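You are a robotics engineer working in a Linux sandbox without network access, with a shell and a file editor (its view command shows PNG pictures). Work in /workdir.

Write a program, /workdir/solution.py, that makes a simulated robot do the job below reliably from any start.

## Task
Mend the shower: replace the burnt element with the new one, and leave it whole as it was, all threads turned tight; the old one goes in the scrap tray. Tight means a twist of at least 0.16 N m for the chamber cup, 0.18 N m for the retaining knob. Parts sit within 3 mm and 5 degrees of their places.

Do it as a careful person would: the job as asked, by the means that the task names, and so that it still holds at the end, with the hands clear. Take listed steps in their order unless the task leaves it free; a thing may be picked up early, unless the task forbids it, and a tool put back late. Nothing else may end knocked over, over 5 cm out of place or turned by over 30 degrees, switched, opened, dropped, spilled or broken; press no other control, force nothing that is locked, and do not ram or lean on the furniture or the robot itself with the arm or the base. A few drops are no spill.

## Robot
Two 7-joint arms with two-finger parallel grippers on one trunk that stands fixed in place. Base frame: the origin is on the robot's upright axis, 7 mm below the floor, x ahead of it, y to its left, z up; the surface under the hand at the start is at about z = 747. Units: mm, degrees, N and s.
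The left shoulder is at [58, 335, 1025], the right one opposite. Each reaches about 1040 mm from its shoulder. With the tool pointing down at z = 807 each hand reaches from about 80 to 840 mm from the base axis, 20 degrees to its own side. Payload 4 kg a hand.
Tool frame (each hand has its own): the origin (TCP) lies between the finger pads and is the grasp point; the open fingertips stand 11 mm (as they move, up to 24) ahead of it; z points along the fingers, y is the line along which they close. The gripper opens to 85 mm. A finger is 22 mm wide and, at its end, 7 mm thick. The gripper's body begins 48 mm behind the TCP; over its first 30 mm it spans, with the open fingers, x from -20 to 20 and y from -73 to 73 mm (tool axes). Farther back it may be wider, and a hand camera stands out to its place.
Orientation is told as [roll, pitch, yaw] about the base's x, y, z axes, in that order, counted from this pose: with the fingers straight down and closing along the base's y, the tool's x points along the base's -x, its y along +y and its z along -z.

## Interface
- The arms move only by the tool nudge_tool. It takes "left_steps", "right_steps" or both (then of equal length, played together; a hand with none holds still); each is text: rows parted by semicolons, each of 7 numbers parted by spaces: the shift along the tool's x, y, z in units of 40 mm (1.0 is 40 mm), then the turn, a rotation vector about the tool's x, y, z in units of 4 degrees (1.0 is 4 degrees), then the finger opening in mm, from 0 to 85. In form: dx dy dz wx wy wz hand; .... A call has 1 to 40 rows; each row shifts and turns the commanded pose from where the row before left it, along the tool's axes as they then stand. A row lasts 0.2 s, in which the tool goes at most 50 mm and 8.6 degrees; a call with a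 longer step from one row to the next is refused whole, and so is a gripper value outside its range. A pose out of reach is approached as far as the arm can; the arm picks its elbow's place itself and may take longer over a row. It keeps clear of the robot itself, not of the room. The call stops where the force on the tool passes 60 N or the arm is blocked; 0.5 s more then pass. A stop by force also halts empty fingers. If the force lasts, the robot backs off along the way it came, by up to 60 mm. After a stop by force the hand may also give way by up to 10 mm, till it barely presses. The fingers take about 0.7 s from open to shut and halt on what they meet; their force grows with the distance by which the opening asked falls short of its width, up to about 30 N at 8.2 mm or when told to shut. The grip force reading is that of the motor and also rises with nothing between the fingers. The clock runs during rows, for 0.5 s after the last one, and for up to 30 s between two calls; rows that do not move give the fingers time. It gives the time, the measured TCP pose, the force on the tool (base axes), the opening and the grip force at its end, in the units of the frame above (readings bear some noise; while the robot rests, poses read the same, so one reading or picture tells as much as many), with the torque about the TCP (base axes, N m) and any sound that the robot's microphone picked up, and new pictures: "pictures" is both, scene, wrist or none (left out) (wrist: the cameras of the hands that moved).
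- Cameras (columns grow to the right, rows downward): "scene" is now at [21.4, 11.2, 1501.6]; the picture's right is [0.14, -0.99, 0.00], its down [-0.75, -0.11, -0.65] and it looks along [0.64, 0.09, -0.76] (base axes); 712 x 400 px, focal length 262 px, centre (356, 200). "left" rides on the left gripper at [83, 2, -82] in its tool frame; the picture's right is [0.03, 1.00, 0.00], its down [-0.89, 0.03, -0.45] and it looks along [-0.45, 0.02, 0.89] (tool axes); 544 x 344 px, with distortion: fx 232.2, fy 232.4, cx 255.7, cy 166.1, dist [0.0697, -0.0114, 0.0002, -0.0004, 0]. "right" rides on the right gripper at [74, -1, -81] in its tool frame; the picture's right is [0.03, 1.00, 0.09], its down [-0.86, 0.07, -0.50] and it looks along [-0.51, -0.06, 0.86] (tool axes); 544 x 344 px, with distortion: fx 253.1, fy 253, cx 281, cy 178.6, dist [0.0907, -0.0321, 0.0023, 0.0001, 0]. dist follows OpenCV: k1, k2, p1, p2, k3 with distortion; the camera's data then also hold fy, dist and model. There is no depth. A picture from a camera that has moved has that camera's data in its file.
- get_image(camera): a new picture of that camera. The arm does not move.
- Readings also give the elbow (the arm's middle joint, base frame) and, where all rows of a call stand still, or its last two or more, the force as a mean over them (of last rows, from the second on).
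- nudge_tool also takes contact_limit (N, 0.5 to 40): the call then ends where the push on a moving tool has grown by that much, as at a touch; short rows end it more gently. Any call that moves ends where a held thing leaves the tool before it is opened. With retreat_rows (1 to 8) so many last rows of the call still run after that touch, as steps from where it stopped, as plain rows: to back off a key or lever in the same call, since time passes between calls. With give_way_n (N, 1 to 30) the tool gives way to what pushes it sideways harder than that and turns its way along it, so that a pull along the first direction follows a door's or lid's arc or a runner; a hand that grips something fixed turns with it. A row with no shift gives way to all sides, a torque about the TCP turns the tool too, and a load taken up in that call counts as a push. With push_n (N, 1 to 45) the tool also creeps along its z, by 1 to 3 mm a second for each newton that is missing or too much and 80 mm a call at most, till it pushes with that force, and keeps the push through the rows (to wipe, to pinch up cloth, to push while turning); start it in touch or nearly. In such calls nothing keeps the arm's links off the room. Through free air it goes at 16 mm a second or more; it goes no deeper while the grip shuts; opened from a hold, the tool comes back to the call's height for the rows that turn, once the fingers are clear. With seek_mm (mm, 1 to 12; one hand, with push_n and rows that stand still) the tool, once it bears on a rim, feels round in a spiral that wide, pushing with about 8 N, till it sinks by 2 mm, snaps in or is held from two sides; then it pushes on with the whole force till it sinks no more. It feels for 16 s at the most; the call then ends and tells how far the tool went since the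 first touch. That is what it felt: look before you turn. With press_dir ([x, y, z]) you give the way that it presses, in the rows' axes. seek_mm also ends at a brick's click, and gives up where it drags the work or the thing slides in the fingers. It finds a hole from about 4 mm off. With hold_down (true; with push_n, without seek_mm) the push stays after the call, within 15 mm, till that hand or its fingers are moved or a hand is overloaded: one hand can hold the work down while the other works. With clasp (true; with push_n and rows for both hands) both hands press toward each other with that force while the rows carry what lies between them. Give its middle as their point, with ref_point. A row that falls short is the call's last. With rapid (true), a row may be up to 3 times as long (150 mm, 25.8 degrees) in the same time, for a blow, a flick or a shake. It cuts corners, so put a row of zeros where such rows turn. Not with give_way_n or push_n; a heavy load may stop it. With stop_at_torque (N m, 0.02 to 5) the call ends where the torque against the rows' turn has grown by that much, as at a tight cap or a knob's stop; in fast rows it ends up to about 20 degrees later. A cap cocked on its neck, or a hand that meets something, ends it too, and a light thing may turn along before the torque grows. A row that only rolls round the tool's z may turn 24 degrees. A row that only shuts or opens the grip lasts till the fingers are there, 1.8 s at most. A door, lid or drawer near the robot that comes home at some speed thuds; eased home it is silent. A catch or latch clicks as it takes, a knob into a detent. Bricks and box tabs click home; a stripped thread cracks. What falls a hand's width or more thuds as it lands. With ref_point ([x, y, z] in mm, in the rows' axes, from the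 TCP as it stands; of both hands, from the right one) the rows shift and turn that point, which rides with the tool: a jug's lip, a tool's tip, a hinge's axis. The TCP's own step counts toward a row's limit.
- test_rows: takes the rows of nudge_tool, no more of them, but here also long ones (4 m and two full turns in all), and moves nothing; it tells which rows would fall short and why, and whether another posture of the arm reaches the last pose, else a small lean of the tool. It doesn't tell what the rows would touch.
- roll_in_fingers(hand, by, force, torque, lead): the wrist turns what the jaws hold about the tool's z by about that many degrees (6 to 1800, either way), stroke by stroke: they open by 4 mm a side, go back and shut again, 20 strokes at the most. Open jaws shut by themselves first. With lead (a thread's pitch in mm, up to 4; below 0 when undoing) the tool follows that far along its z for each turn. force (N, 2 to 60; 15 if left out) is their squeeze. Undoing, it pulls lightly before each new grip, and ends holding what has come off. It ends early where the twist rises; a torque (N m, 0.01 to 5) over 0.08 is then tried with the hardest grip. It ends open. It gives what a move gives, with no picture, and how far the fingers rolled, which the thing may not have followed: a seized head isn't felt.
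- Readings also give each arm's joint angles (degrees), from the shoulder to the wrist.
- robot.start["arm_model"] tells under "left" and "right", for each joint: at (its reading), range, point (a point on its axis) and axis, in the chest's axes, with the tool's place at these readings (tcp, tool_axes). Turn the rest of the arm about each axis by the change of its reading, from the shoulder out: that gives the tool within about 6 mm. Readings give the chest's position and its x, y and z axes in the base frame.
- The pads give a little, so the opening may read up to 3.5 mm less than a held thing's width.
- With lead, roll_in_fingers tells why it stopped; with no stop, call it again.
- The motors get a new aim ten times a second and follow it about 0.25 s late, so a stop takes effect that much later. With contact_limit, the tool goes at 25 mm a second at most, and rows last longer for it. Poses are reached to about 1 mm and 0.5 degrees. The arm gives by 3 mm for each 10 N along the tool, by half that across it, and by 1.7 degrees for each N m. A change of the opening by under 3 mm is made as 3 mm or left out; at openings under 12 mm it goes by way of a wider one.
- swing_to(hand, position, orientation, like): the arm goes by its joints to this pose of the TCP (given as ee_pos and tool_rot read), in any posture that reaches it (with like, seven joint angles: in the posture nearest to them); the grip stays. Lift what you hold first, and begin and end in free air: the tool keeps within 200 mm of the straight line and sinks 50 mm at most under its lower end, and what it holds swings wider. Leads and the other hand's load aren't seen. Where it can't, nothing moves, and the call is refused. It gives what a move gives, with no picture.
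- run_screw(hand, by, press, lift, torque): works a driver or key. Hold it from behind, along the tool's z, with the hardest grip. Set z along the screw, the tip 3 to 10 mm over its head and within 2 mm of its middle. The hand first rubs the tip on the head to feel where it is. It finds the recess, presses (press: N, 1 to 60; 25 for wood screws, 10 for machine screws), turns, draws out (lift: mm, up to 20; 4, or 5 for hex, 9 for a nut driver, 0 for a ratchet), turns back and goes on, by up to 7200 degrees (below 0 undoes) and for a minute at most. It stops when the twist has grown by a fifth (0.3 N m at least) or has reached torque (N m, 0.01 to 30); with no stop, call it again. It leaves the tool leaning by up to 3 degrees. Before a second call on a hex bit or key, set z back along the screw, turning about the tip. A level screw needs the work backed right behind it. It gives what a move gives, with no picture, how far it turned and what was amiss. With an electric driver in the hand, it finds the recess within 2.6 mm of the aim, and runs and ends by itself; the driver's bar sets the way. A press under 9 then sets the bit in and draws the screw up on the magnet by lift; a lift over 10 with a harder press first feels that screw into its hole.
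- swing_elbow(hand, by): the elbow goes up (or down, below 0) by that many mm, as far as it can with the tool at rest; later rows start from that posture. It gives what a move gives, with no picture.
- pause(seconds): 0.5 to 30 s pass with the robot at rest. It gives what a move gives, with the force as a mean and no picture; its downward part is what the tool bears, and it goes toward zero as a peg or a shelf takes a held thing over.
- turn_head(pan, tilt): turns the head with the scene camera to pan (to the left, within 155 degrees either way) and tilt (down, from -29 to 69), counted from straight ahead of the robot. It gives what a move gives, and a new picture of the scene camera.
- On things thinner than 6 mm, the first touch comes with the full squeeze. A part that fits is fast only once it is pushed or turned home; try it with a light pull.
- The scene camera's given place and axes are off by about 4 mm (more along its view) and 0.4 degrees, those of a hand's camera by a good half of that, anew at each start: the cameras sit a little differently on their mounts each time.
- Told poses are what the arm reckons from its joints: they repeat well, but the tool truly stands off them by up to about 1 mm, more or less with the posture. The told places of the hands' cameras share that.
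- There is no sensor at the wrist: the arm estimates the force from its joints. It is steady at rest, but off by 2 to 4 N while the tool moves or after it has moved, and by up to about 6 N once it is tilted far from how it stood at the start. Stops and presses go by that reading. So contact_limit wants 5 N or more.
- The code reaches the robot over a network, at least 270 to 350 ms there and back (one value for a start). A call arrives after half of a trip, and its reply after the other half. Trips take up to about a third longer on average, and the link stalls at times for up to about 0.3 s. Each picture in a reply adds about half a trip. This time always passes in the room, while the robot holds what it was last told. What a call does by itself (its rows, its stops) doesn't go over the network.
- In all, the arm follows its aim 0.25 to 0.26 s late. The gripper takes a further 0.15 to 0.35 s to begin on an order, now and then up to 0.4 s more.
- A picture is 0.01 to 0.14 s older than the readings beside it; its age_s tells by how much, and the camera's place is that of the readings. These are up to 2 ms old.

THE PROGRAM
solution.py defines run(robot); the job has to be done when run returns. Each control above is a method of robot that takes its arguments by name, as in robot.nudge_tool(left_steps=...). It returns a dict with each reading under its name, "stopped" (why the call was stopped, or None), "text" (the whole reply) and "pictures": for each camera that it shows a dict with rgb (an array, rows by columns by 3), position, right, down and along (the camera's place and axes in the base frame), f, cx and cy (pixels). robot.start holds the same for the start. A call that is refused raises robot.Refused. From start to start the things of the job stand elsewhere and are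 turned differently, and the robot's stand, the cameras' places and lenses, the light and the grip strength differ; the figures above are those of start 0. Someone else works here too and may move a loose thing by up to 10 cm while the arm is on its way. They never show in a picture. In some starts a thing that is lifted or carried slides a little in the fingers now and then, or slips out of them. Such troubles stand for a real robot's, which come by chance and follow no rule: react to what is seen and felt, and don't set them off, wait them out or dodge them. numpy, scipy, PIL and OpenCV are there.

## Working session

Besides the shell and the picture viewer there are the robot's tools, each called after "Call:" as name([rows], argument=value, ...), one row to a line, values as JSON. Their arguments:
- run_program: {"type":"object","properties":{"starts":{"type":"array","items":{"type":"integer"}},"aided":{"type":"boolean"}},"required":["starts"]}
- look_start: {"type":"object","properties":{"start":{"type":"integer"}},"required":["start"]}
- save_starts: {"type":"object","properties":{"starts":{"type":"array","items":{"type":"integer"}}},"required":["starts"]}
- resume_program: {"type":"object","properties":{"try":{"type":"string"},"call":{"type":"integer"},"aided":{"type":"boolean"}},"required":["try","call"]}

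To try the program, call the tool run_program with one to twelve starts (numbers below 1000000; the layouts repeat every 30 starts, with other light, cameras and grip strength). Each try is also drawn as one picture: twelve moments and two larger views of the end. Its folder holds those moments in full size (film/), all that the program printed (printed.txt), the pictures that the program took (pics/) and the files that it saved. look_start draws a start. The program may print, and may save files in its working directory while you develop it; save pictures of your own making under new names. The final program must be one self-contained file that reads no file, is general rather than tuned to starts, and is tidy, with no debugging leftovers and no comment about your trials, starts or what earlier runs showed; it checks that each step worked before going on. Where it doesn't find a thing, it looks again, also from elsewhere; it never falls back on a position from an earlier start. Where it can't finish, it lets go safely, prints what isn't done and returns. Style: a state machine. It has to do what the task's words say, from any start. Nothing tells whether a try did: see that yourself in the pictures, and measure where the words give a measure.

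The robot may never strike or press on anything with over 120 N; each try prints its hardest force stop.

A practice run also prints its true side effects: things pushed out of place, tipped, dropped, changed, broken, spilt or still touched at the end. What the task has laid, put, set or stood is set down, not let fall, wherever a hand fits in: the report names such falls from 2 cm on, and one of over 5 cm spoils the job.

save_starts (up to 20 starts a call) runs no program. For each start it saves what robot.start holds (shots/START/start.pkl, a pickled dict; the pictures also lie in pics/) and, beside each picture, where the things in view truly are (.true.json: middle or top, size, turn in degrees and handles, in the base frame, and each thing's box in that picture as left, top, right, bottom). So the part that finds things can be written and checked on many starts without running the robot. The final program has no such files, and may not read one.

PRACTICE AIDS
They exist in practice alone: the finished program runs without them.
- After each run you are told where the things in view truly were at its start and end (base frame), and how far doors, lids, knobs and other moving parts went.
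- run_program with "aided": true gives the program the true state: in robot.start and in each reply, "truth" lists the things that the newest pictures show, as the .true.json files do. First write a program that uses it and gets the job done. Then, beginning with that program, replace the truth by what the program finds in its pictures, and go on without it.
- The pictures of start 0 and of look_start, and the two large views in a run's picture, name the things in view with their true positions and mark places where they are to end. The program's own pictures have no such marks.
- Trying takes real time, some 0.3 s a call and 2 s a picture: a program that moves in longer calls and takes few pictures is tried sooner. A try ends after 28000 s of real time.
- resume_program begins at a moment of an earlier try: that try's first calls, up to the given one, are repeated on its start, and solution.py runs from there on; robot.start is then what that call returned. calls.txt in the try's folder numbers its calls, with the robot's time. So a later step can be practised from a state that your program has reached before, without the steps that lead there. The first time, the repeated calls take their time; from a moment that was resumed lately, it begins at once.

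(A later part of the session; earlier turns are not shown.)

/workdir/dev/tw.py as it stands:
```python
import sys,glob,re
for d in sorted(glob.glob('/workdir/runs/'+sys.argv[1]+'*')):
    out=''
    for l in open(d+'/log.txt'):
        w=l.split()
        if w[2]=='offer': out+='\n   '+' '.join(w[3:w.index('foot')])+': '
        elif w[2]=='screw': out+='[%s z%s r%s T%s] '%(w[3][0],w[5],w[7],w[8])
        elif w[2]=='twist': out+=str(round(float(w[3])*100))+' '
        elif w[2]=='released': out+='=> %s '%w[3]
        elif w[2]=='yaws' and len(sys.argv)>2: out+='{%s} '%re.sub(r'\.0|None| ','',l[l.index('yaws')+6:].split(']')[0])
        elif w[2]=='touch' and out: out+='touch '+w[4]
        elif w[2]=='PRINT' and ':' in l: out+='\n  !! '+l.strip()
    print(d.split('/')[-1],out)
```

```bash
cd /workdir && cat src/40_finding.py src/50_bench.py
```

```text
# ---------------------------------------------------------------- finding

def cover_pixels(view, shape, pose):
    """Pixels on and round the part that the fingers don't hide, and the paint due at each."""
    corners = view.project(pose.out(shape.rims(8)))
    middle, span = (corners.max(0) + corners.min(0)) / 2, np.ptp(corners, axis=0)
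    steps = np.linspace(-0.6, 0.6, 24)
    pixels = middle + span * grid(steps, steps)
    rays = view.rays(pixels)
    first = shape.cast(pose.into(view.camera.p), rays @ pose.R)[0]
    paints = np.array([ring.paint for ring in shape.rings] + ["none"])[first]
    seen = view.sees(view.camera.p + rays * length(pose.out(Z * shape.height / 2) - view.camera.p))
    seen &= (seen & (first >= 0)).sum() > 0.5 * (first >= 0).sum()
    return pixels[seen], paints[seen]


def likeness(view, shape, pose):
    """How well the picture's colours match the part at this pose, from 0 to 1."""
    pixels, paints = cover_pixels(view, shape, pose)
    scores, weights = [], []
    for paint in PAINTS.keys() & set(paints):
        match = sample(view.match(paint), pixels)
        around = match[paints == "none"].sum() / max((paints == "none").sum(), 1)
        scores.append(np.log(max(match[paints == paint].mean() * (1 - around), 0.03)))
        weights.append((paints == paint).sum())
    return float(np.exp(np.average(scores, weights=weights))) if scores else 0.0


def blobs(view, paint, radius):
    """The pixels where patches of the paint, of about this radius, stand out; the clearest first."""
    match = view.match(paint)
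    strength = cv2.GaussianBlur(match, (0, 0), 0.5 * radius) - cv2.blur(match, (int(5 * radius),) * 2)
    peaks = (strength == cv2.dilate(strength, np.ones((int(2 * radius) + 1,) * 2))) & (strength > 0.05)
    rows, columns = np.nonzero(peaks)
    return np.c_[columns, rows][np.argsort(-strength[peaks])[:30]]


def attitudes(shape):
    """The directions in which the axis of a loose part may point: up, leaning, level or down."""
    directions = [Z, *unit(circle(8) * 0.4 + Z)]
    if not shape.sieve:
        directions += list(circle(24))
    if shape.rings[-1].radius > shape.rings[0].radius:
        directions.append(-Z)
    return directions


def spot(view, shape, ground, last=None, possible=lambda point: True, directions=(Z,)):
    """The pose at which the picture shows the part best, or None.

    ground(view, pixel, over) gives the point on the pixel's ray that lies so high over what
    a part could rest on. last is where the part is expected; possible(point) bounds the search.
    """
    guesses = []
    rests = [shape.resting(turn_onto(Z, direction), np.zeros(3)) for direction in directions]
    distance = length(ground(view, view.centre, shape.height / 2) - view.camera.p)
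    for ring in {ring.paint: ring for ring in sorted(shape.rings) if ring.paint in PAINTS}.values():
        pixels = blobs(view, ring.paint, min(ring.radius * view.focal[0] / distance, 60))
        for pixel in [pixel for pixel in pixels if possible(ground(view, pixel, ring.radius))][:3]:
            for rest in rests:
                middle = rest.out(Z * (ring.low + ring.high) / 2)
                guesses.append(rest.shifted(ground(view, pixel, middle[2]) - middle))
    guesses.sort(key=lambda pose: -likeness(view, shape, pose))
    standing, leaning, lying = ([pose for pose in guesses if low <= abs(pose.axis[2]) < high]
                                for low, high in ((0.99, 2), (0.5, 0.99), (0, 0.5)))
    best, best_score = None, 0.15
    for guess in standing[:3] + leaning[:3] + lying[:4] + ([last] if last else []):
        found = fit([view], shape, guess, 5, 10 if len(directions) > 1 else 2, reaches=(8, 5, 3, 2))
        score = likeness(view, shape, found.pose) * found.support
        dbg('guess', found.pose.p, found.pose.axis, 'sup %.2f score %.2f' % (found.support, score))  #dbg
        if score > best_score:
            best, best_score = found.pose, score
    return best


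def right_way_round(views, shape, pose):
    """The knob's pose, turned end for end if need be: its foot is the end with the dark bore."""
    ends = [pose, pose @ Pose(Z * shape.height, turn(Y * 180))]
    view, end = max(((view, end) for view in views for end in ends),
                    key=lambda pair: unit(pair[1].p - pair[0].camera.p) @ pair[1].axis)
    middle = end.out(grid(np.arange(-3, 4), np.arange(-3, 4), [0]))
    centre = np.percentile(sample(view.brightness, view.project(middle)), 10)
    face = np.median(sample(view.brightness, view.project(end.out(circle(16) * 10))))
    dbg('bore', centre - face)  #dbg
    if centre > face - 0.3:
        ends.remove(end)
        return ends[0]
    return end


def level_ground(height):
    return lambda view, pixel, over: view.on_plane(pixel, Z * (height + over))[0]


def patch(view, mask, height):
    """The rectangle (pose, half sides) round the mask's largest patch, taken to lie level."""
    mask = cv2.morphologyEx(mask.astype(np.uint8), cv2.MORPH_OPEN, np.ones((3, 3)))
    borders, _ = cv2.findContours(mask, cv2.RETR_EXTERNAL, cv2.CHAIN_APPROX_NONE)
    if not borders:
        return Pose(Z * height), np.zeros(2)
    border = view.on_plane(max(borders, key=cv2.contourArea)[:, 0], Z * height)
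    (x, y), sides, yaw = cv2.minAreaRect(border[:, :2].astype(np.float32))
    return Pose([x, y, height], turn(Z * yaw)), np.array(sides) / 2


def floor_plan(view, height):
    """For each pixel, the point that it shows on a level plane."""
    rays = view.rays(grid(np.arange(view.size[0]), np.arange(view.size[1])))
    points = view.camera.p + rays * (height - view.camera.p[2]) / np.minimum(rays[:, 2:], -0.01)
    return points.reshape(view.size[1], view.size[0], 3)


def stand_direction(views, shower, scale):
    """The bearing from the shower's axis to the post of its blue stand."""
    plate = grid(np.linspace(-68, 103, 36), np.linspace(-73, 73, 30), [10]) * scale
    masks = [np.float32(view.blueness > np.maximum(0.15, -view.redness)) for view in views]

    def blue(degrees):
        points = Pose(shower.p, turn(Z * degrees)).out(plate)
        return sum(sample(mask, view.project(points)) @ view.sees(points) for view, mask in zip(views, masks))

    return max(range(-180, 180, 2), key=blue)


# ---------------------------------------------------------------- the bench

ROUGH_HEIGHT = 750.0    # of the work surface, good for the first look only
MAT_THICKNESS = 11.0
TRAY_HALF, TRAY_RIM, TRAY_FLOOR = (50.0, 63.0), 21.0, 4.0
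LEAFLET_HEIGHT = 280.0


class Block:
    """An upright prism on a rectangle grown by corner; hollow down to its floor, if it has one."""

    WALL = 5.0

    def __init__(self, pose, half, top, corner=0.0, floor=None):
        self.pose, self.half, self.top, self.corner = pose, np.array(half), top, corner
        self.floor = top if floor is None else floor

    def gap(self, points):
        """The level distance from its side, below 0 inside."""
        beyond = np.abs(self.pose.into(points)[..., :2]) - self.half
        return np.linalg.norm(np.maximum(beyond, 0), axis=-1) + np.minimum(beyond.max(-1), 0) - self.corner

    def heights(self, points, margin):
        gap = self.gap(points)
        return np.where(gap > margin, -np.inf, np.where(gap < -self.WALL - margin, self.floor, self.top))


def part_blocks(part):
    rise, run = abs(part.pose.axis[2]), length(level(part.pose.axis))
    for ring in part.shape.rings:
        middle, half = part.pose.out(Z * (ring.low + ring.high) / 2), (ring.high - ring.low) / 2
        yield Block(Pose(middle), (0, 0), middle[2] + half * rise + ring.radius * run,
                    np.hypot(ring.radius, half * run))


class Bench:
    """What stands where on the work surface, as a map of heights."""

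    def __init__(self):
        self.mat = self.tray = self.leaflet = self.shower = None
        self.stand, self.bowl = [], []
        self.parts = {}

    def see_mat(self, scene, height):
        plan = floor_plan(scene, height)
        teal = (scene.redness < -0.2) & (scene.blueness > 0.05) & (np.linalg.norm(level(plan), axis=2) < 1200)
        teal &= scene.brightness > np.median(np.append(scene.brightness[teal], 0)) - 0.35
        self.mat = Block(*patch(scene, teal, height), height)
        if self.mat.half.min() < 120:
            raise Setback("the work mat is not in view")
        scene.rgb[self.mat.gap(plan) > 120] = 0
        scene.balance(scene.brightest(self.mat.gap(plan) < 0))

    def see_tray(self, view):
        """Take the tray's place from the view, if that shows all of it."""
        rim = self.mat.top + TRAY_RIM
        near = self.mat.gap(floor_plan(view, rim)) < 120
        patches = [patch(view, near & (view.redness > red), rim - 3) for red in (0.45, 0.55, 0.7, 0.85)]
        pose, half = min(patches, key=lambda found: length(np.sort(found[1]) - TRAY_HALF))
        whole = length(np.sort(half) - TRAY_HALF) < 13
        dbg('tray', pose.p, half, whole, truth('scrap tray'))  #dbg
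        if whole:
            self.tray = Block(pose, half, rim, floor=self.mat.top + TRAY_FLOOR)
        return whole

    def see_leaflet(self, scene):
        plan = floor_plan(scene, self.mat.top)
        paper = ((scene.match("white") > 0.2) & (self.mat.gap(plan) < 0)).astype(np.uint8)
        shower = scene.project(self.shower.out(SHOWER.rims() * [1.3, 1.3, 1.1]))
        cv2.fillConvexPoly(paper, cv2.convexHull(shower.astype(np.int32)), 0)
        paper = cv2.morphologyEx(paper, cv2.MORPH_CLOSE, np.ones((3, 9)))
        self.leaflet = Block(*patch(scene, paper, self.mat.top), self.mat.top + LEAFLET_HEIGHT, 8)

    def set_shower(self, shower, scale, direction):
        self.shower, foot = shower, shower.p[2]
        frame = Pose(shower.p, turn(Z * direction))
        self.stand = [Block(frame @ Pose(X * 17.5 * scale), np.array([88, 75]) * scale, foot + 11 * scale),
                      Block(frame @ Pose(X * 85 * scale), np.array([28, 22]) * scale, foot + 80 * scale)]
        self.bowl = [Block(frame, (0, 0), foot + 78 * scale, 63 * scale, floor=foot + 62 * scale),
                     Block(frame, (0, 0), foot + 73 * scale, 21 * scale)]

    def off_axis(self, part):
        """How far the part is from the shower's axis."""
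        return length(level(part.middle - self.shower.p))

    def things(self, without=None):
        """The blocks of everything but the mat and the given part."""
        parts = [part for part in self.parts.values() if not (part.lost or without and part.name == without.name)]
        return [self.tray, self.leaflet, *self.stand, *self.bowl, *chain(*map(part_blocks, parts))]

    def heights(self, points, margin=0.0, without=None):
        """The height of the highest thing within the margin round each point."""
        tops = [block.heights(points, margin) for block in [self.mat] + self.things(without)]
        return np.maximum(np.max(tops, axis=0), self.mat.top - MAT_THICKNESS)

    def spot(self, view, part, last=None, wanted=lambda point: True):
        """The pose at which the view shows the part resting on the bench, or None."""
        others = [other for other in self.parts.values() if other is not part and not other.lost
                  and (part.name == "new element" or not other.mounted)]
        taken = [self.leaflet, *(block for other in others for block in part_blocks(other))]
        blocks = [block for block in [self.mat] + self.things(part) if block is not self.leaflet]
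        blocks.sort(key=lambda block: -block.floor)

        def ground(view, pixel, over):
            ray = view.rays(pixel)[0]
            for block in blocks + [None]:
                floor = block.floor if block else self.mat.top - MAT_THICKNESS
                point = view.camera.p + ray * (floor + over - view.camera.p[2]) / min(ray[2], -0.01)
                if not block or block.gap(point) < 0:
                    return point

        def possible(point):
            return (wanted(point) and length(point - self.shower.p) < 520 and self.mat.gap(point) < 300
                    and all(block.gap(point) > 0 for block in taken))

        return spot(view, part.shape, ground, last, possible, attitudes(part.shape))

    def lookouts(self, wide):
        """Places from over which the hands' cameras see all round the shower."""
        ahead, across = ((-210, -80, 50), (-330, -110, 110, 330)) if wide else ((-150, -20, 120), (-190, 0, 190))
        return list(self.shower.p + grid(ahead, across, [0]))

    def free_spots(self, part, shoulder):
        """Bare, level places for the part in easy reach of the shoulder, the best first."""
        steps = np.arange(-280, 281, 20)
        spots = self.shower.p + grid(steps, steps, [0])
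        radius = max(part.shape.radius, part.shape.height / 2)
        from_shower = np.linalg.norm(spots - self.shower.p, axis=1)
        from_shoulder = np.linalg.norm(level(spots - shoulder), axis=1)
        edge = self.mat.gap(spots)
        room = np.min([block.gap(spots) for block in self.things(part)], axis=0) - radius
        bare = ((np.abs(edge) > radius + 20) & (edge < 150) & (room > 40) & (self.leaflet.gap(spots) > 150)
                & (from_shower > 170) & (from_shower < 280) & (np.abs(from_shoulder - 540) < 140))
        cost = 0.3 * from_shower + 0.5 * np.abs(from_shoulder - 550) - np.minimum(room, 70) + 40 * (edge > 0)
        spots[:, 2] = self.mat.top - MAT_THICKNESS * (edge > 0)
        return spots[bare][np.argsort(cost[bare])]
```

View /workdir/runs/032_start146/film.png

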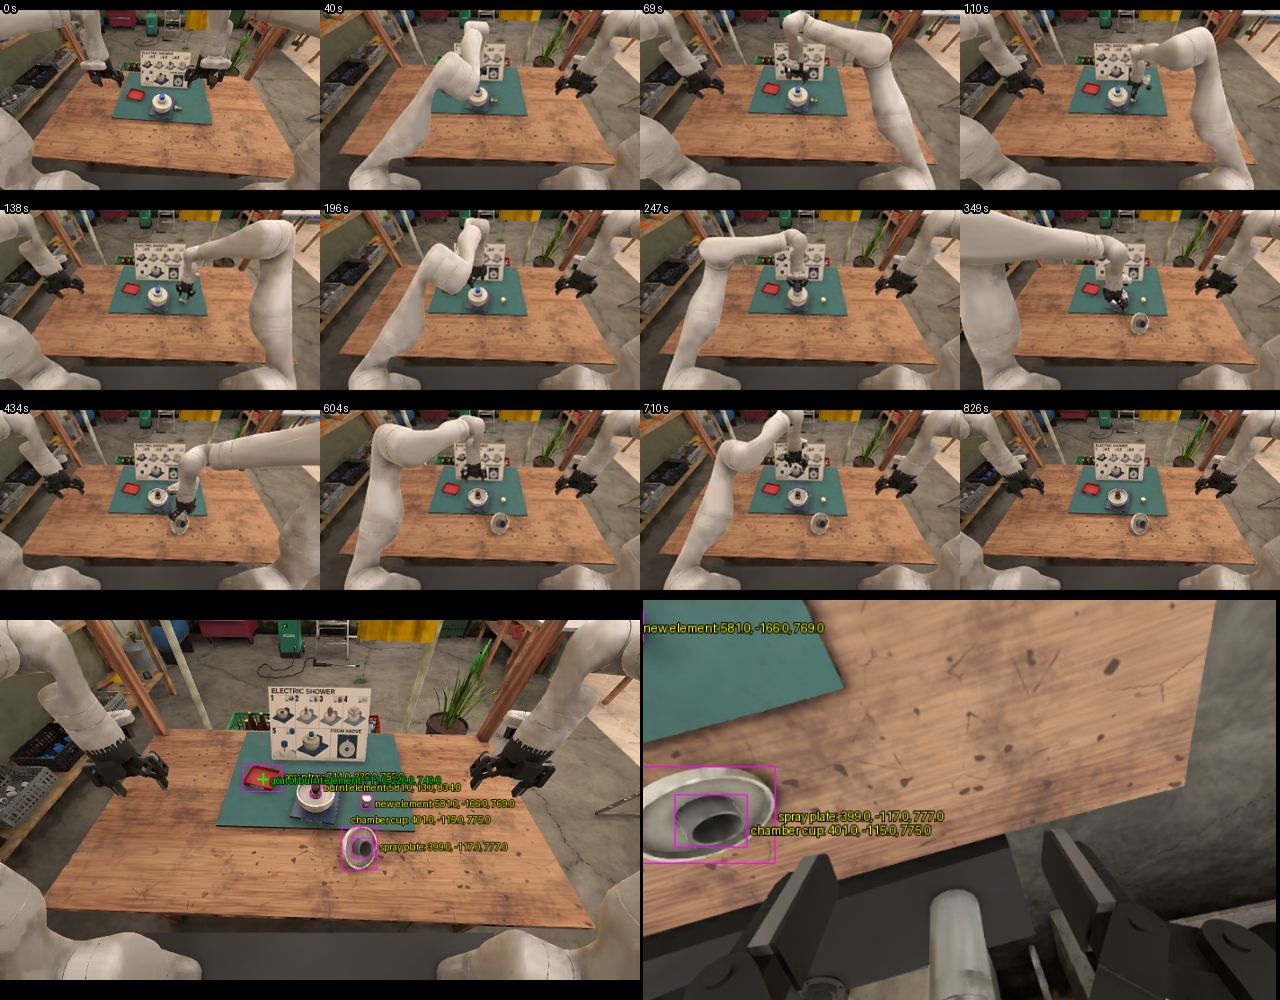

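```bash
cd /workdir && python3 dev/tw.py 032 | cut -c1-260 | grep -v PRINT | head -60
```

```text
032_start140 
   new element over -0.8: touch -0.05
   cup over 4.9: [F z2.7 r150 T0.25] [F z-0.3 r150 T-0.04] [T z1.5 r-108 T-0.18] 13 11 19 19 14 22 25 14 2 => 0.19 22 45 76 => 0.82 touch -0.66
   plate over -1.4: 
   knob over 6.1: [F z4.3 r151 T0.1] [F z3.9 r151 T0.18] [F z2.3 r150 T0.07] [F z1.9 r150 T0.12] [F z-0.9 r150 T0.15] [F z-1.4 r151 T0.03] [F z0.7 r150 T0.22] [T z-1.1 r128 T-0.18] 18 25 26 27 46 => 0.23 24 1 6 8 12 2 3 2 8 => 0.45 touch -0.55
032_start141 
   new element over 1.3: touch 0.66
   cup over 17.0: 
   sought cup over 16.2: 
   cup over 4.6: [F z1.9 r150 T-0.03] [F z-0.4 r150 T0.03] [T z1.4 r-113 T-0.22] 22 21 26 30 28 29 28 24 36 30 27 30 32 33 62 => 0.66 touch -0.56
   plate over 0.4: 
   knob over 9.0: [F z8.4 r150 T0.0] [F z6.5 r150 T0.02] [F z6.7 r150 T0.11] [F z5.6 r151 T0.05] [F z2.9 r150 T0.11] [F z3.1 r151 T-0.01] [F z2.0 r151 T0.09] [F z1.5 r151 T0.06] [T z-0.7 r63 T-0.29] 19 22 30 23 24 29 21 18 21 26 26 25 25 25 25 29 31 32 29 25 2
032_start142 
   new element over 0.2: touch 0.70
   cover over 4.8: [F z3.8 r150 T0.03] [F z1.0 r150 T0.18] [T z1.4 r-133 T-0.42] 21 30 27 25 23 20 24 24 25 24 31 29 27 29 30 24 26 31 34 32 32 34 31 27 34 35 33 29 36 36 40 40 42 43 40 38 42 36 41 42 => 0.41 touch -0.31
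032_start143 
   new element over -0.7: touch 0.03
   cover over 7.6: [F z4.8 r150 T0.11] [F z2.9 r150 T0.07] [T z1.3 r39 T-0.15] 18 26 30 41 32 33 38 44 54 => 0.40 touch 0.74
032_start144 
   new element over 2.3: touch 1.83
   cover over 4.4: [F z2.7 r150 T0.0] [F z1.0 r150 T0.04] [T z1.7 r-86 T-0.29] 24 27 23 21 16 16 13 7 5 => 0.16 33 36 38 42 41 41 35 43 48 => 0.42 touch -0.84
032_start145 
   new element over 0.8: touch 0.34
   cup over 5.0: [F z2.6 r150 T0.1] [F z0.9 r150 T0.01] [T z0.1 r-78 T-0.19] 25 31 32 32 33 34 37 36 34 35 37 35 33 49 => 0.44 touch -0.92
   plate over 0.2: 
   knob over 5.2: [F z5.4 r150 T0.09] [F z5.0 r150 T0.17] [F z3.9 r150 T0.17] [F z2.5 r150 T0.06] [F z1.9 r150 T0.12] [T z0.6 r135 T0.07] 19 27 34 39 35 34 35 29 27 25 31 34 31 32 33 35 41 42 41 36 26 31 38 37 31 24 32 27 31 36 42 41 47 => 0.34 18 38 34 33 32 
032_start146 
032_start147 
032_start149 
032_start161 
```

```bash
cd /workdir && cat dev/l; grep -n "twist\|released\|yaws\|screw" runs/032_start140/log.txt | tail -32 | cut -c1-160; 
```

```text
#!/bin/bash
# dev/l RUN [from to]: log without calls, or with calls in a range
f=$(ls -d /workdir/runs/$1*| tail -1)/log.txt
if [ -z "$2" ]; then grep -v -e '\]   \. ' -e ' track ' -e '\] guess' $f | cut -c1-250; else awk -v a=$2 -v b=$3 '{n=substr($1,2)+0; if(n>=a&&n<=b)print}' $f | cut -c1-250; fi
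665:[325 832] twist 0.02 (-0.01)
667:[326 833] released 0.19
670:[328 836] twist 0.22 (-0.18)
672:[329 837] twist 0.45 (-0.18)
674:[330 838] twist 0.76 (-0.18)
676:[331 840] released 0.82
677:[331 840] PRINT The cup took a twist of 0.82 N m.
873:[420 1049] screw False z 4.3 roll 151 0.1 [-1.6  0.7  0.9]
878:[424 1065] screw False z 3.9 roll 151 0.18 [-2.1 -1.1 -0.6]
883:[428 1085] screw False z 2.3 roll 150 0.07 [-1.   3.3  0.7]
888:[432 1100] screw False z 1.9 roll 150 0.12 [-1.1  1.3  2. ]
893:[436 1120] screw False z -0.9 roll 150 0.15 [-1.7 -0.3  0.4]
898:[440 1136] screw False z -1.4 roll 151 0.03 [-1.9  1.5  0.4]
903:[444 1151] screw False z 0.7 roll 150 0.22 [-2.9  0.5  1.9]
908:[448 1167] screw True z -1.1 roll 128 -0.18 [-0.3  1.1  0.1]
913:[452 1176] twist 0.18 (0.11)
915:[453 1177] twist 0.25 (0.11)
917:[454 1178] twist 0.26 (0.11)
919:[455 1180] twist 0.27 (0.11)
921:[456 1180] twist 0.46 (0.11)
923:[457 1182] released 0.23
926:[459 1185] twist 0.24 (0.34)
928:[460 1186] twist 0.01 (0.34)
930:[461 1187] twist 0.06 (0.34)
932:[462 1188] twist 0.08 (0.34)
934:[463 1189] twist 0.12 (0.34)
936:[464 1190] twist 0.02 (0.34)
938:[465 1191] twist 0.03 (0.34)
940:[466 1192] twist 0.02 (0.34)
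942:[467 1193] twist 0.08 (0.34)
944:[468 1194] released 0.45
945:[468 1194] PRINT The knob took a twist of 0.45 N m.
```

```bash
cd /workdir && n=$(grep -n "forced: drop" runs/032_start149/log.txt | head -1 | cut -d: -f1); tail -n +$n runs/032_start149/log.txt | grep -v "guess\|get_image" | head -50 | cut -c1-230
```

```text
[161 431] PRINT forced: drop cup at [ 0.01  0.18 92.17]
[161 431] PRINT open_shower: the cup slipped out of the fingers
[162 433]   . nudge r 1  p [597.8, -95.8, 887.3] r [0.0, 0.1, -6.1] F [1.7, 0.5, -2.0] Tz -0.37 w 28.0 0.0 j [4, 52, -44, 67, 35, 73, 128] 
[163 434]   . nudge r 3  p [598.3, -96.4, 922.5] r [0.0, 0.1, -6.1] F [-0.3, 0.2, -1.0] Tz -0.41 w 28.0 0.0 j [4, 50, -44, 64, 33, 78, 130] 
[163 434]    track [ 0.5 -0.6  0.3] [0. 0. 0.]
[164 443]   . nudge r 40  p [426.1, -406.1, 1024.4] r [0.0, 0.2, 174.0] F [2.7, 2.5, -2.1] Tz -0.37 w 28.0 0.1 j [-17, 11, -7, 99, 1, 70, 4] 
[165 444]   . nudge r 3  p [418.4, -419.6, 1028.5] r [0.1, 0.2, 165.7] F [0.2, 1.4, -2.1] Tz -0.18 w 28.0 0.1 j [-18, 10, -5, 99, 1, 71, -1] 
[165 444]    track [-1.5  0.5 -1.2] [-0.15 -0.17 -0.26]
[166 446]   . swing r 1  p [419.5, -419.7, 1029.2] r [0.1, 0.1, 165.7] F [-0.7, 0.9, -0.8] Tz -0.2 w 28.0 0.1 j [-15, 10, -2, 99, 0, 71, 0] 
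[166 446] STATE open_shower
[166 446] STATE clear_away
[167 449]   . nudge r 14  p [598.1, -96.6, 941.7] r [-0.3, -0.2, -135.0] F [1.2, 0.4, 0.3] Tz 0.06 w 28.0 0.1 j [15, 44, -17, 62, 12, 76, 14] 
[167 449]    track [-0.05 -0.22 -0.68] [ 0.07  0.35 -0.  ]
[168 451]   . nudge r 1  p [598.2, -96.2, 941.8] r [0.0, 0.2, -135.1] F [0.6, -0.3, -1.5] Tz -0.05 w 85.2 0.0 j [15, 44, -17, 63, 12, 75, 14] 
[170 456]   . nudge r 16  p [598.6, -96.2, 942.4] r [0.0, 0.1, 134.9] F [1.9, 0.2, 0.2] Tz -0.27 w 85.2 0.0 j [26, 42, 5, 63, -3, 75, -66] 
[170 456]    track [0.45 0.18 0.02] [-0.07 -0.07 -0.1 ]
[171 456]    free fit [598.51 -94.55 860.28] [ 0.03 -0.    1.  ] sup 0.53
[171 456] measure cup [598.4  -94.47 860.03] [0. 0. 1.] sup 0.49 holes 0 [0.46, 0.45] T:[598.0, -96.0, 851.0] yaw 86.0 tilt 0 z [812.0, 889.0] size 49.0
[172 459]   . nudge r 5  p [598.1, -96.0, 942.5] r [-0.1, 0.1, 120.0] F [0.9, -0.3, 0.9] Tz -0.26 w 85.2 0.1 j [27, 42, 8, 63, -6, 75, -80] 
[172 459]    track [-0.05  0.38  0.12] [-0.04 -0.14  0.  ]
[174 465]   . nudge r 21  p [598.0, -96.2, 942.2] r [0.2, 0.0, -119.9] F [1.4, -0.6, 0.1] Tz -0.27 w 85.2 0.1 j [14, 44, -19, 63, 14, 75, 28] 
[174 465]    track [-0.15  0.18 -0.18] [-0.1  -0.17  0.1 ]
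[175 465]    free fit [598.14 -95.89 857.53] [-0.02  0.03  1.  ] sup 0.55
[175 465] measure cup [598.05 -95.79 857.65] [0. 0. 1.] sup 0.46 holes 0 [0.43, 0.45] T:[598.0, -96.0, 851.0] yaw 86.0 tilt 0 z [812.0, 889.0] size 49.0
[176 468]   . nudge r 8  p [564.2, -101.8, 944.8] r [0.1, 0.2, -155.7] F [3.6, -0.7, 1.8] Tz -0.1 w 85.2 0.1 j [18, 38, -11, 72, 7, 71, -5] 
[176 468]    track [-0.03  0.32  0.19] [-0.01 -0.22 -0.02]
[178 470]   . nudge r 4  p [600.8, -88.2, 979.3] r [-0.2, -0.1, -156.2] F [0.9, 0.6, 0.8] Tz -0.21 w 85.2 0.1 j [19, 43, -10, 56, 7, 82, -4] 
[178 470]    track [-0.49  0.07 -0.42] [ 0.14  0.17 -0.05]
[180 475]   . nudge r 16  p [601.5, -88.3, 979.6] r [0.0, 0.0, -66.1] F [1.0, 0.0, -0.8] Tz -0.18 w 85.2 0.1 j [12, 45, -30, 56, 21, 83, 78] 
[180 475]    track [ 0.21 -0.03 -0.12] [-0.    0.    0.05]
[181 475]    free fit [597.08 -93.91 874.43] [0.53 0.05 0.84] sup 0.53
[181 475] measure cup [597.08 -93.91 874.43] [0.53 0.05 0.84] sup 0.53 holes 0 [0.38, 0.39] T:[598.0, -96.0, 851.0] yaw 86.0 tilt 0 z [812.0, 889.0] size 49.0
[181 475] turn_up 6 width 48 tool axis [ 0.  0. -1.] x [1.   0.09 0.  ] goal [ 0. -0.  1.] [ 24.  45.   0.  71.  -0.  63. -19.]
[182 478]   . nudge r 1  p [601.5, -88.2, 979.5] r [0.0, 0.0, -66.2] F [0.9, 0.0, -0.7] Tz -0.17 w 68.5 0.1 j [12, 45, -29, 56, 21, 83, 78] 
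[183 483]   . nudge r 20  p [589.6, -94.9, 900.0] r [0.1, -0.2, -174.7] F [-0.4, -0.5, 0.6] Tz -0.15 w 68.5 0.1 j [21, 44, -6, 69, 4, 68, -21] 
[183 483]    track [-0.43 -0.35 -0.61] [-0.12  0.19  0.11]
[184 486]   . nudge r 10 {'contact_limit': 6.0} p [589.9, -95.0, 869.8] r [0.1, -0.2, -174.7] F [2.4, 0.5, 3.6] Tz -0.04 w 68.5 0.1 j [21, 46, -5, 71, 4, 64, -21] 
[185 487]   . nudge r 1  p [590.2, -96.7, 870.7] r [0.2, -0.2, -175.0] F [1.1, -1.9, 4.4] Tz -0.18 w 48.5 33.1 j [21, 46, -5, 71, 4, 64, -22] 
[185 487] shut cup w-width 0.5 off [ 7.08 -2.17 -3.76]
[186 492]   . nudge r 17  p [575.9, 85.1, 806.7] r [-0.4, 32.6, 139.6] F [1.2, -1.8, 10.0] Tz -0.03 w 47.2 31.0 j [62, 63, 21, 57, 16, 63, -99]  heard: pop
[187 493]   . nudge r 1  p [575.9, 85.2, 806.7] r [-0.5, 32.6, 139.6] F [0.9, -1.8, 10.7] Tz -0.04 w 47.2 30.3 j [62, 63, 21, 57, 16, 63, -99] 
[187 493]    track [ 1.06 -1.42  5.39] [ 0.12 -0.61 -0.05]
[188 494]   . nudge r 1  p [576.0, 85.6, 806.8] r [-0.1, 32.7, 139.8] F [-0.6, -5.6, 18.6] Tz -0.08 w 47.2 30.4 j [62, 64, 21, 56, 16, 64, -99] 
[189 495]   . nudge r 1  p [576.1, 85.6, 806.8] r [-0.2, 32.7, 139.8] F [-0.4, -5.4, 18.2] Tz -0.07 w 47.2 30.6 j [62, 64, 21, 56, 16, 64, -99] 
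[189 495]    track [ 1.26 -1.02  5.49] [-0.13 -0.52 -0.02]
[190 496]   . nudge r 1  p [576.0, 85.7, 806.5] r [0.1, 32.5, 139.6] F [-1.6, -7.5, 24.8] Tz -0.09 w 47.5 30.8 j [61, 64, 21, 55, 15, 64, -99] 
[191 497]   . nudge r 1  p [576.0, 85.8, 806.5] r [0.1, 32.5, 139.6] F [-1.8, -7.5, 25.2] Tz -0.1 w 47.5 30.7 j [61, 64, 21, 55, 15, 64, -99] 
[191 497]    track [ 1.16 -0.82  5.19] [-0.2  -0.21 -0.38]
[191 497] PRINT clear_away: the right arm fell short of its aim
[192 498]   . nudge r 3  p [574.7, 87.2, 798.1] r [0.2, 32.2, 139.7] F [1.7, -7.3, 20.4] Tz 0.04 w 47.2 32.5 j [61, 65, 21, 55, 15, 64, -99] 
```

View /workdir/runs/032_start147/film.png

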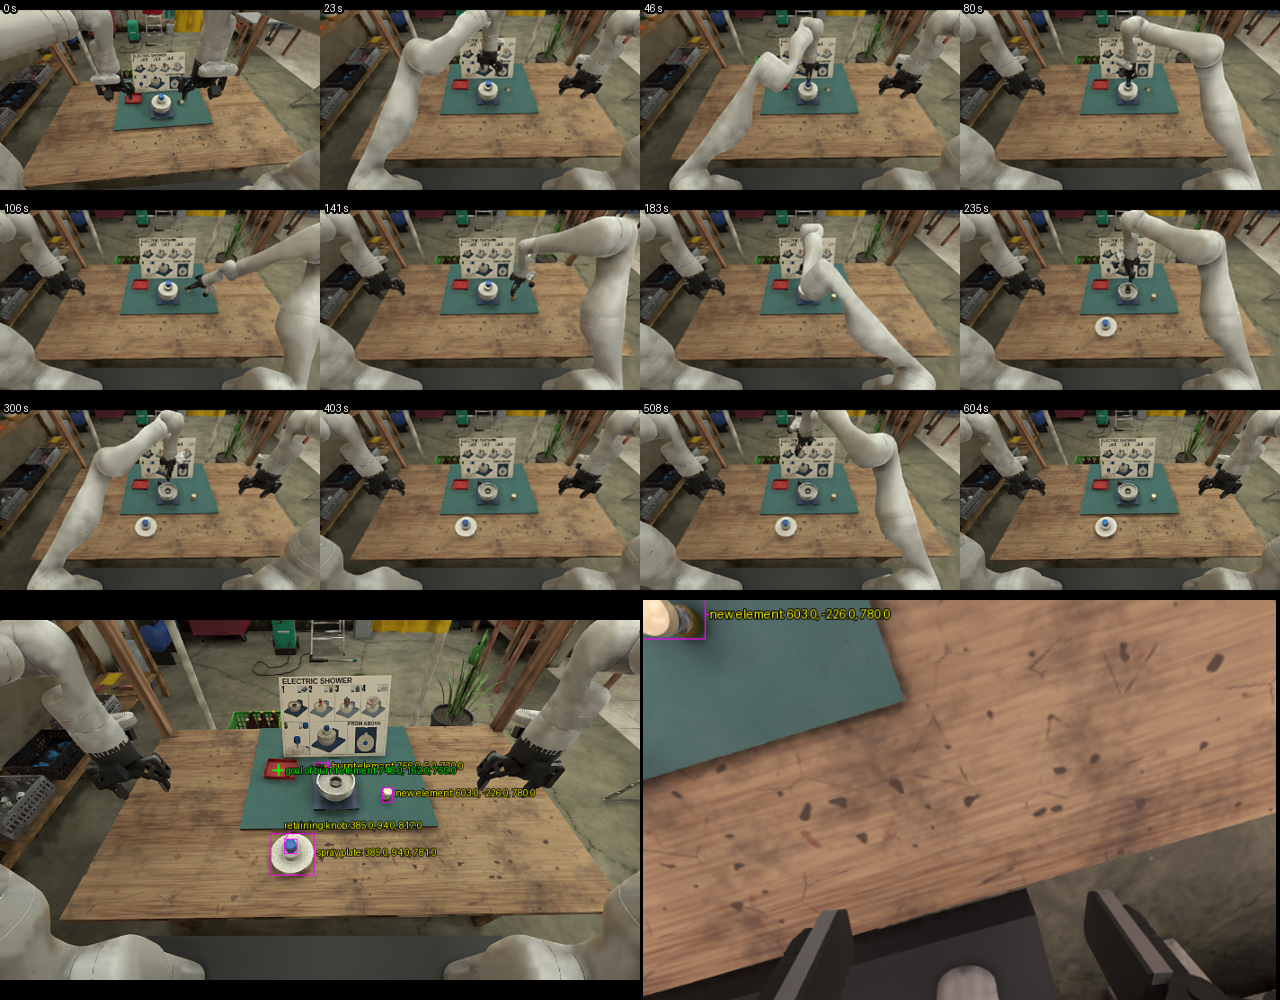

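```bash
cd /workdir && dev/l 032_start147 | grep -A14 "forced: drop" | head -24; echo; dev/l 032_start141 | grep -A22 "forced: drop burnt" | head -40
```

```text
[104 281] PRINT forced: drop burnt element at [130.45 206.98 208.82]
[104 281] PRINT scrap_burnt_element: the burnt element slipped out of the fingers
[108 293] STATE scrap_burnt_element
[113 306] see_shower [0.09 0.01 1.64] sup 1.00 holes 0 T:[646.0, -45.0, 796.0] yaw -89.0 tilt 0 z [755.0, 837.0] size 158.0
[113 306] shows char [np.float32(0.08707737), np.float32(0.08329108)]
[120 325]    free fit [756.91   5.3  769.39] [0.22 0.97 0.09] sup 0.91
[120 325] measure burnt element [756.91   5.28 769.59] [0.21 0.97 0.09] sup 0.89 holes 0 [0.48, 0.49] T:[756.0, 5.0, 770.0] yaw 163.0 tilt 86 z [746.0, 793.0] size 30.0
[124 333]    free fit [756.84   5.14 771.06] [0.21 0.97 0.08] sup 0.92
[124 333] measure burnt element [756.9    5.2  771.32] [0.2  0.97 0.09] sup 0.90 holes 0 [0.48, 0.49] T:[756.0, 5.0, 770.0] yaw 163.0 tilt 86 z [746.0, 793.0] size 30.0
[124 333] PRINT scrap_burnt_element: the burnt element lies where it can't be gripped
[128 344] STATE scrap_burnt_element
[132 353] see_shower [-0.12  0.02  0.92] sup 1.00 holes 0 T:[646.0, -45.0, 796.0] yaw -89.0 tilt 0 z [755.0, 837.0] size 158.0
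[132 353] shows char [np.float32(0.072467186), np.float32(0.09316294)]
[137 371]    free fit [757.09   4.9  770.39] [0.22 0.97 0.07] sup 0.88
[137 371] measure burnt element [757.13   5.   770.62] [0.21 0.97 0.09] sup 0.85 holes 0 [0.5, 0.48] T:[756.0, 5.0, 770.0] yaw 163.0 tilt 86 z [746.0, 793.0] size 30.0

[204 546] PRINT forced: drop burnt element at [ 39.31 100.12 195.34]
[204 546] PRINT scrap_burnt_element: the burnt element slipped out of the fingers
[208 556] STATE scrap_burnt_element
[213 568] see_shower [-0.15  0.09  0.58] sup 1.00 holes 0 T:[640.0, -40.0, 791.0] yaw -108.0 tilt 0 z [751.0, 831.0] size 154.0
[213 568] shows char [np.float32(0.35639232), np.float32(0.2821519)]
[217 579] shut burnt element w-width -29.8 off [-2.53 -0.91 31.13]
[217 579] PRINT scrap_burnt_element: the fingers missed the burnt element
[221 590] STATE scrap_burnt_element
[226 602] see_shower [0.14 0.07 0.87] sup 1.00 holes 0 T:[640.0, -40.0, 791.0] yaw -108.0 tilt 0 z [751.0, 831.0] size 154.0
[226 602] shows char [np.float32(0.36906406), np.float32(0.25441003)]
[230 614] shut burnt element w-width -29.8 off [-2.69 -2.38 30.92]
[230 614] PRINT scrap_burnt_element: the fingers missed the burnt element
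[234 625] STATE scrap_burnt_element
[239 637] see_shower [-0.    0.04  0.53] sup 1.00 holes 0 T:[640.0, -40.0, 791.0] yaw -108.0 tilt 0 z [751.0, 831.0] size 154.0
[239 637] shows char [np.float32(0.35532328), np.float32(0.24319446)]
[243 647]    free fit [609.61 -18.86 835.58] [ 0.57 -0.78 -0.27] sup 0.71
[243 647] measure burnt element [609.61 -18.86 835.58] [ 0.57 -0.78 -0.27] sup 0.71 holes 0 [0.53, 0.5] T:[610.0, -20.0, 835.0] yaw 43.0 tilt 107 z [809.0, 861.0] size 30.0
[247 658]    free fit [609.9  -18.95 837.31] [ 0.56 -0.76 -0.32] sup 0.77
[247 658] measure burnt element [609.9  -18.95 837.31] [ 0.56 -0.76 -0.32] sup 0.77 holes 0 [0.51, 0.48] T:[610.0, -20.0, 835.0] yaw 43.0 tilt 107 z [809.0, 861.0] size 30.0
[247 658] turn_up 6 width 23 tool axis [ 0.  0. -1.] x [ 0.59 -0.81  0.  ] goal [-0.81 -0.59 -0.  ] [32. 54.  0. 56.  0. 71. 22.]
[251 673] shut burnt element w-width 1.2 off [17.3   0.47 23.86]
[252 677] PRINT scrap_burnt_element: the burnt element slipped out of the fingers
[256 690] STATE scrap_burnt_element
--
[279 745] PRINT forced: drop burnt element at [-79.22 147.59  33.74]
[279 745] PRINT scrap_burnt_element: the burnt element slipped out of the fingers
[283 756] STATE scrap_burnt_element
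[288 769] see_shower [-0.2   0.06  0.42] sup 1.00 holes 0 T:[640.0, -40.0, 791.0] yaw -108.0 tilt 0 z [751.0, 831.0] size 154.0
[288 769] shows char [np.float32(0.04710464), np.float32(0.072077274)]
[294 782]    free fit [544.54 116.17 766.24] [0.86 0.51 0.06] sup 0.70
[294 782] measure burnt element [544.74 116.25 766.15] [0.86 0.51 0.09] sup 0.67 holes 0 [0.49, 0.47] T:[546.0, 116.0, 764.0] yaw 119.0 tilt 86 z [744.0, 784.0] size 30.0
[298 789]    free fit [544.62 116.31 765.81] [0.86 0.51 0.06] sup 0.71
[298 789] measure burnt element [544.75 116.26 765.6 ] [0.85 0.51 0.09] sup 0.68 holes 0 [0.46, 0.51] T:[546.0, 116.0, 764.0] yaw 119.0 tilt 86 z [744.0, 784.0] size 30.0
[298 789] turn_up 12 width 30 tool axis [-0.61 -0.36 -0.71] x [-0.61 -0.36  0.71] goal [-0. -0.  1.] [  7.  77.   0.  36. -27. 104. 144.]
[302 803] shut burnt element w-width -1.0 off [ 8.45 -0.2  28.03]
[306 814] set_down burnt element dz 1.7
[313 829]    free fit [558.45 124.88 773.67] [0.02 0.04 1.  ] sup 0.83
[313 829] measure burnt element [558.82 125.56 773.79] [0. 0. 1.] sup 0.80 holes 0 [0.56, 0.57] T:[560.0, 125.0, 774.0] yaw 136.0 tilt 0 z [751.0, 798.0] size 30.0
[317 838] shut burnt element w-width -0.7 off [-0.08 -0.28 22.81]
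[321 845] shut burnt element w-width -0.7 off [-0.13 -0.15 22.81]
```

```bash
cd /workdir && for r in 032_start140 032_start145; do dev/l $r | grep -A8 "forced: drop cup" | cut -c1-200; done; ls runs/032_start146 runs/032_start161 runs/032_start149 | grep state | tr '\n' ' '; dev/l 032_start146 | grep -A8 "forced: drop" | cut -c1-200; dev/l 032_start161 | grep -A4 "forced: drop" | cut -c1-200; cat dev/sub.py dev/build.py
```

```text
[196 516] PRINT forced: drop cup at [-239.93  140.12   -3.63]
[196 516] PRINT open_shower: the cup slipped out of the fingers
[201 530] STATE open_shower
[201 530] STATE clear_away
[207 544]    free fit [437.51 114.26 772.44] [-0.1  -0.5   0.86] sup 0.60
[207 544] measure cup [437.51 114.26 772.44] [-0.1  -0.5   0.86] sup 0.60 holes 0 [0.8, 0.61] T:[436.0, 112.0, 773.0] yaw 117.0 tilt 0 z [735.0, 811.0] size 48.0
[207 544] turn_up 6 width 47 tool axis [ 0.14  0.69 -0.71] x [0.14 0.69 0.71] goal [-0.  0.  1.] [  52.   59.    0.   85.   34.   72. -152.]
[212 561] shut cup w-width 0.3 off [ 0.54  0.12 -5.17]
[216 569] set_down cup dz 6.9
[217 557] PRINT forced: drop cup at [-240.05  140.      6.26]
[217 557] PRINT open_shower: the cup slipped out of the fingers
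[222 573] STATE open_shower
[222 573] STATE clear_away
[228 586]    free fit [402.06 104.61 775.32] [ 0.17 -0.44  0.88] sup 0.51
[228 586] measure cup [402.06 104.61 775.32] [ 0.17 -0.44  0.88] sup 0.51 holes 0 [0.8, 0.51] T:[402.0, 102.0, 775.0] yaw 118.0 tilt 0 z [737.0, 814.0] size 49.0
[228 586] turn_up 6 width 47 tool axis [ 0.  0. -1.] x [-0.36  0.93  0.  ] goal [0. 0. 1.] [  33.   38.    0.  114.    0.   28. -144.]
[233 604] shut cup w-width 1.0 off [-5.26 -0.51 -3.13]
[237 613] set_down cup dz 5.7
state_0.pkl state_101.pkl state_132.pkl state_162.pkl state_199.pkl state_229.pkl state_259.pkl state_296.pkl state_32.pkl state_326.pkl state_70.pkl state_0.pkl state_120.pkl state_136.pkl state_166.pkl state_203.pkl state_212.pkl state_220.pkl state_228.pkl state_236.pkl state_244.pkl state_252.pkl state_260.pkl state_32.pkl state_53.pkl state_0.pkl state_101.pkl state_134.pkl state_166.pkl state_199.pkl state_239.pkl state_279.pkl state_312.pkl state_32.pkl state_344.pkl state_70.pkl [97 264] PRINT forced: drop cover at [-75.82 -52.82 140.34]
[97 264] PRINT open_shower: the cover slipped out of the fingers
[101 276] STATE open_shower
[101 276] STATE clear_away
[128 333] PRINT clear_away: the cover is nowhere to be seen
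[132 342] STATE clear_away
[158 398] PRINT clear_away: the cover is nowhere to be seen
[162 407] STATE clear_away
[195 474] PRINT clear_away: the cover is nowhere to be seen
[96 250] PRINT forced: drop cover at [-199.83   80.    102.33]
[96 250] PRINT open_shower: the cover slipped out of the fingers
[101 265] STATE open_shower
[101 265] STATE clear_away
[130 332] PRINT clear_away: the cover is nowhere to be seen
def sub(f,a,b):
    s=open(f).read(); assert s.count(a)==1,(f,a,s.count(a)); open(f,'w').write(s.replace(a,b))
def cut(f, a, b, new):
    s=open(f).read(); i=s.index(a); j=s.index(b, i); open(f,'w').write(s[:i]+new+s[j:])
A='src/60_arm.py'; S='src/70_skills.py'; J='src/80_job.py'; B='src/50_bench.py'; P='src/20_shapes.py'; V='src/30_vision.py'; F='src/40_finding.py'; H='dev/hooks.py'
import sys, glob, os
os.chdir('/workdir')
text = ''.join(open(f).read().strip('\n') + '\n\n\n' for f in sorted(glob.glob('src/[0-9]*.py'))).rstrip('\n') + '\n'
if 'final' in sys.argv:
    text = ''.join(l for l in text.splitlines(True) if not l.rstrip().endswith('#dbg'))
else:
    text += open('dev/hooks.py').read()
    for extra in sys.argv[1:]:
        if extra.endswith('.pkl'):
            import base64; text += '_RESUME = %r\n' % base64.b64encode(open(extra, 'rb').read())
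        else: text += open(extra).read()
compile(text, 'solution.py', 'exec')
open('solution.py', 'w').write(text)
print(len(text.splitlines()), 'lines')
```

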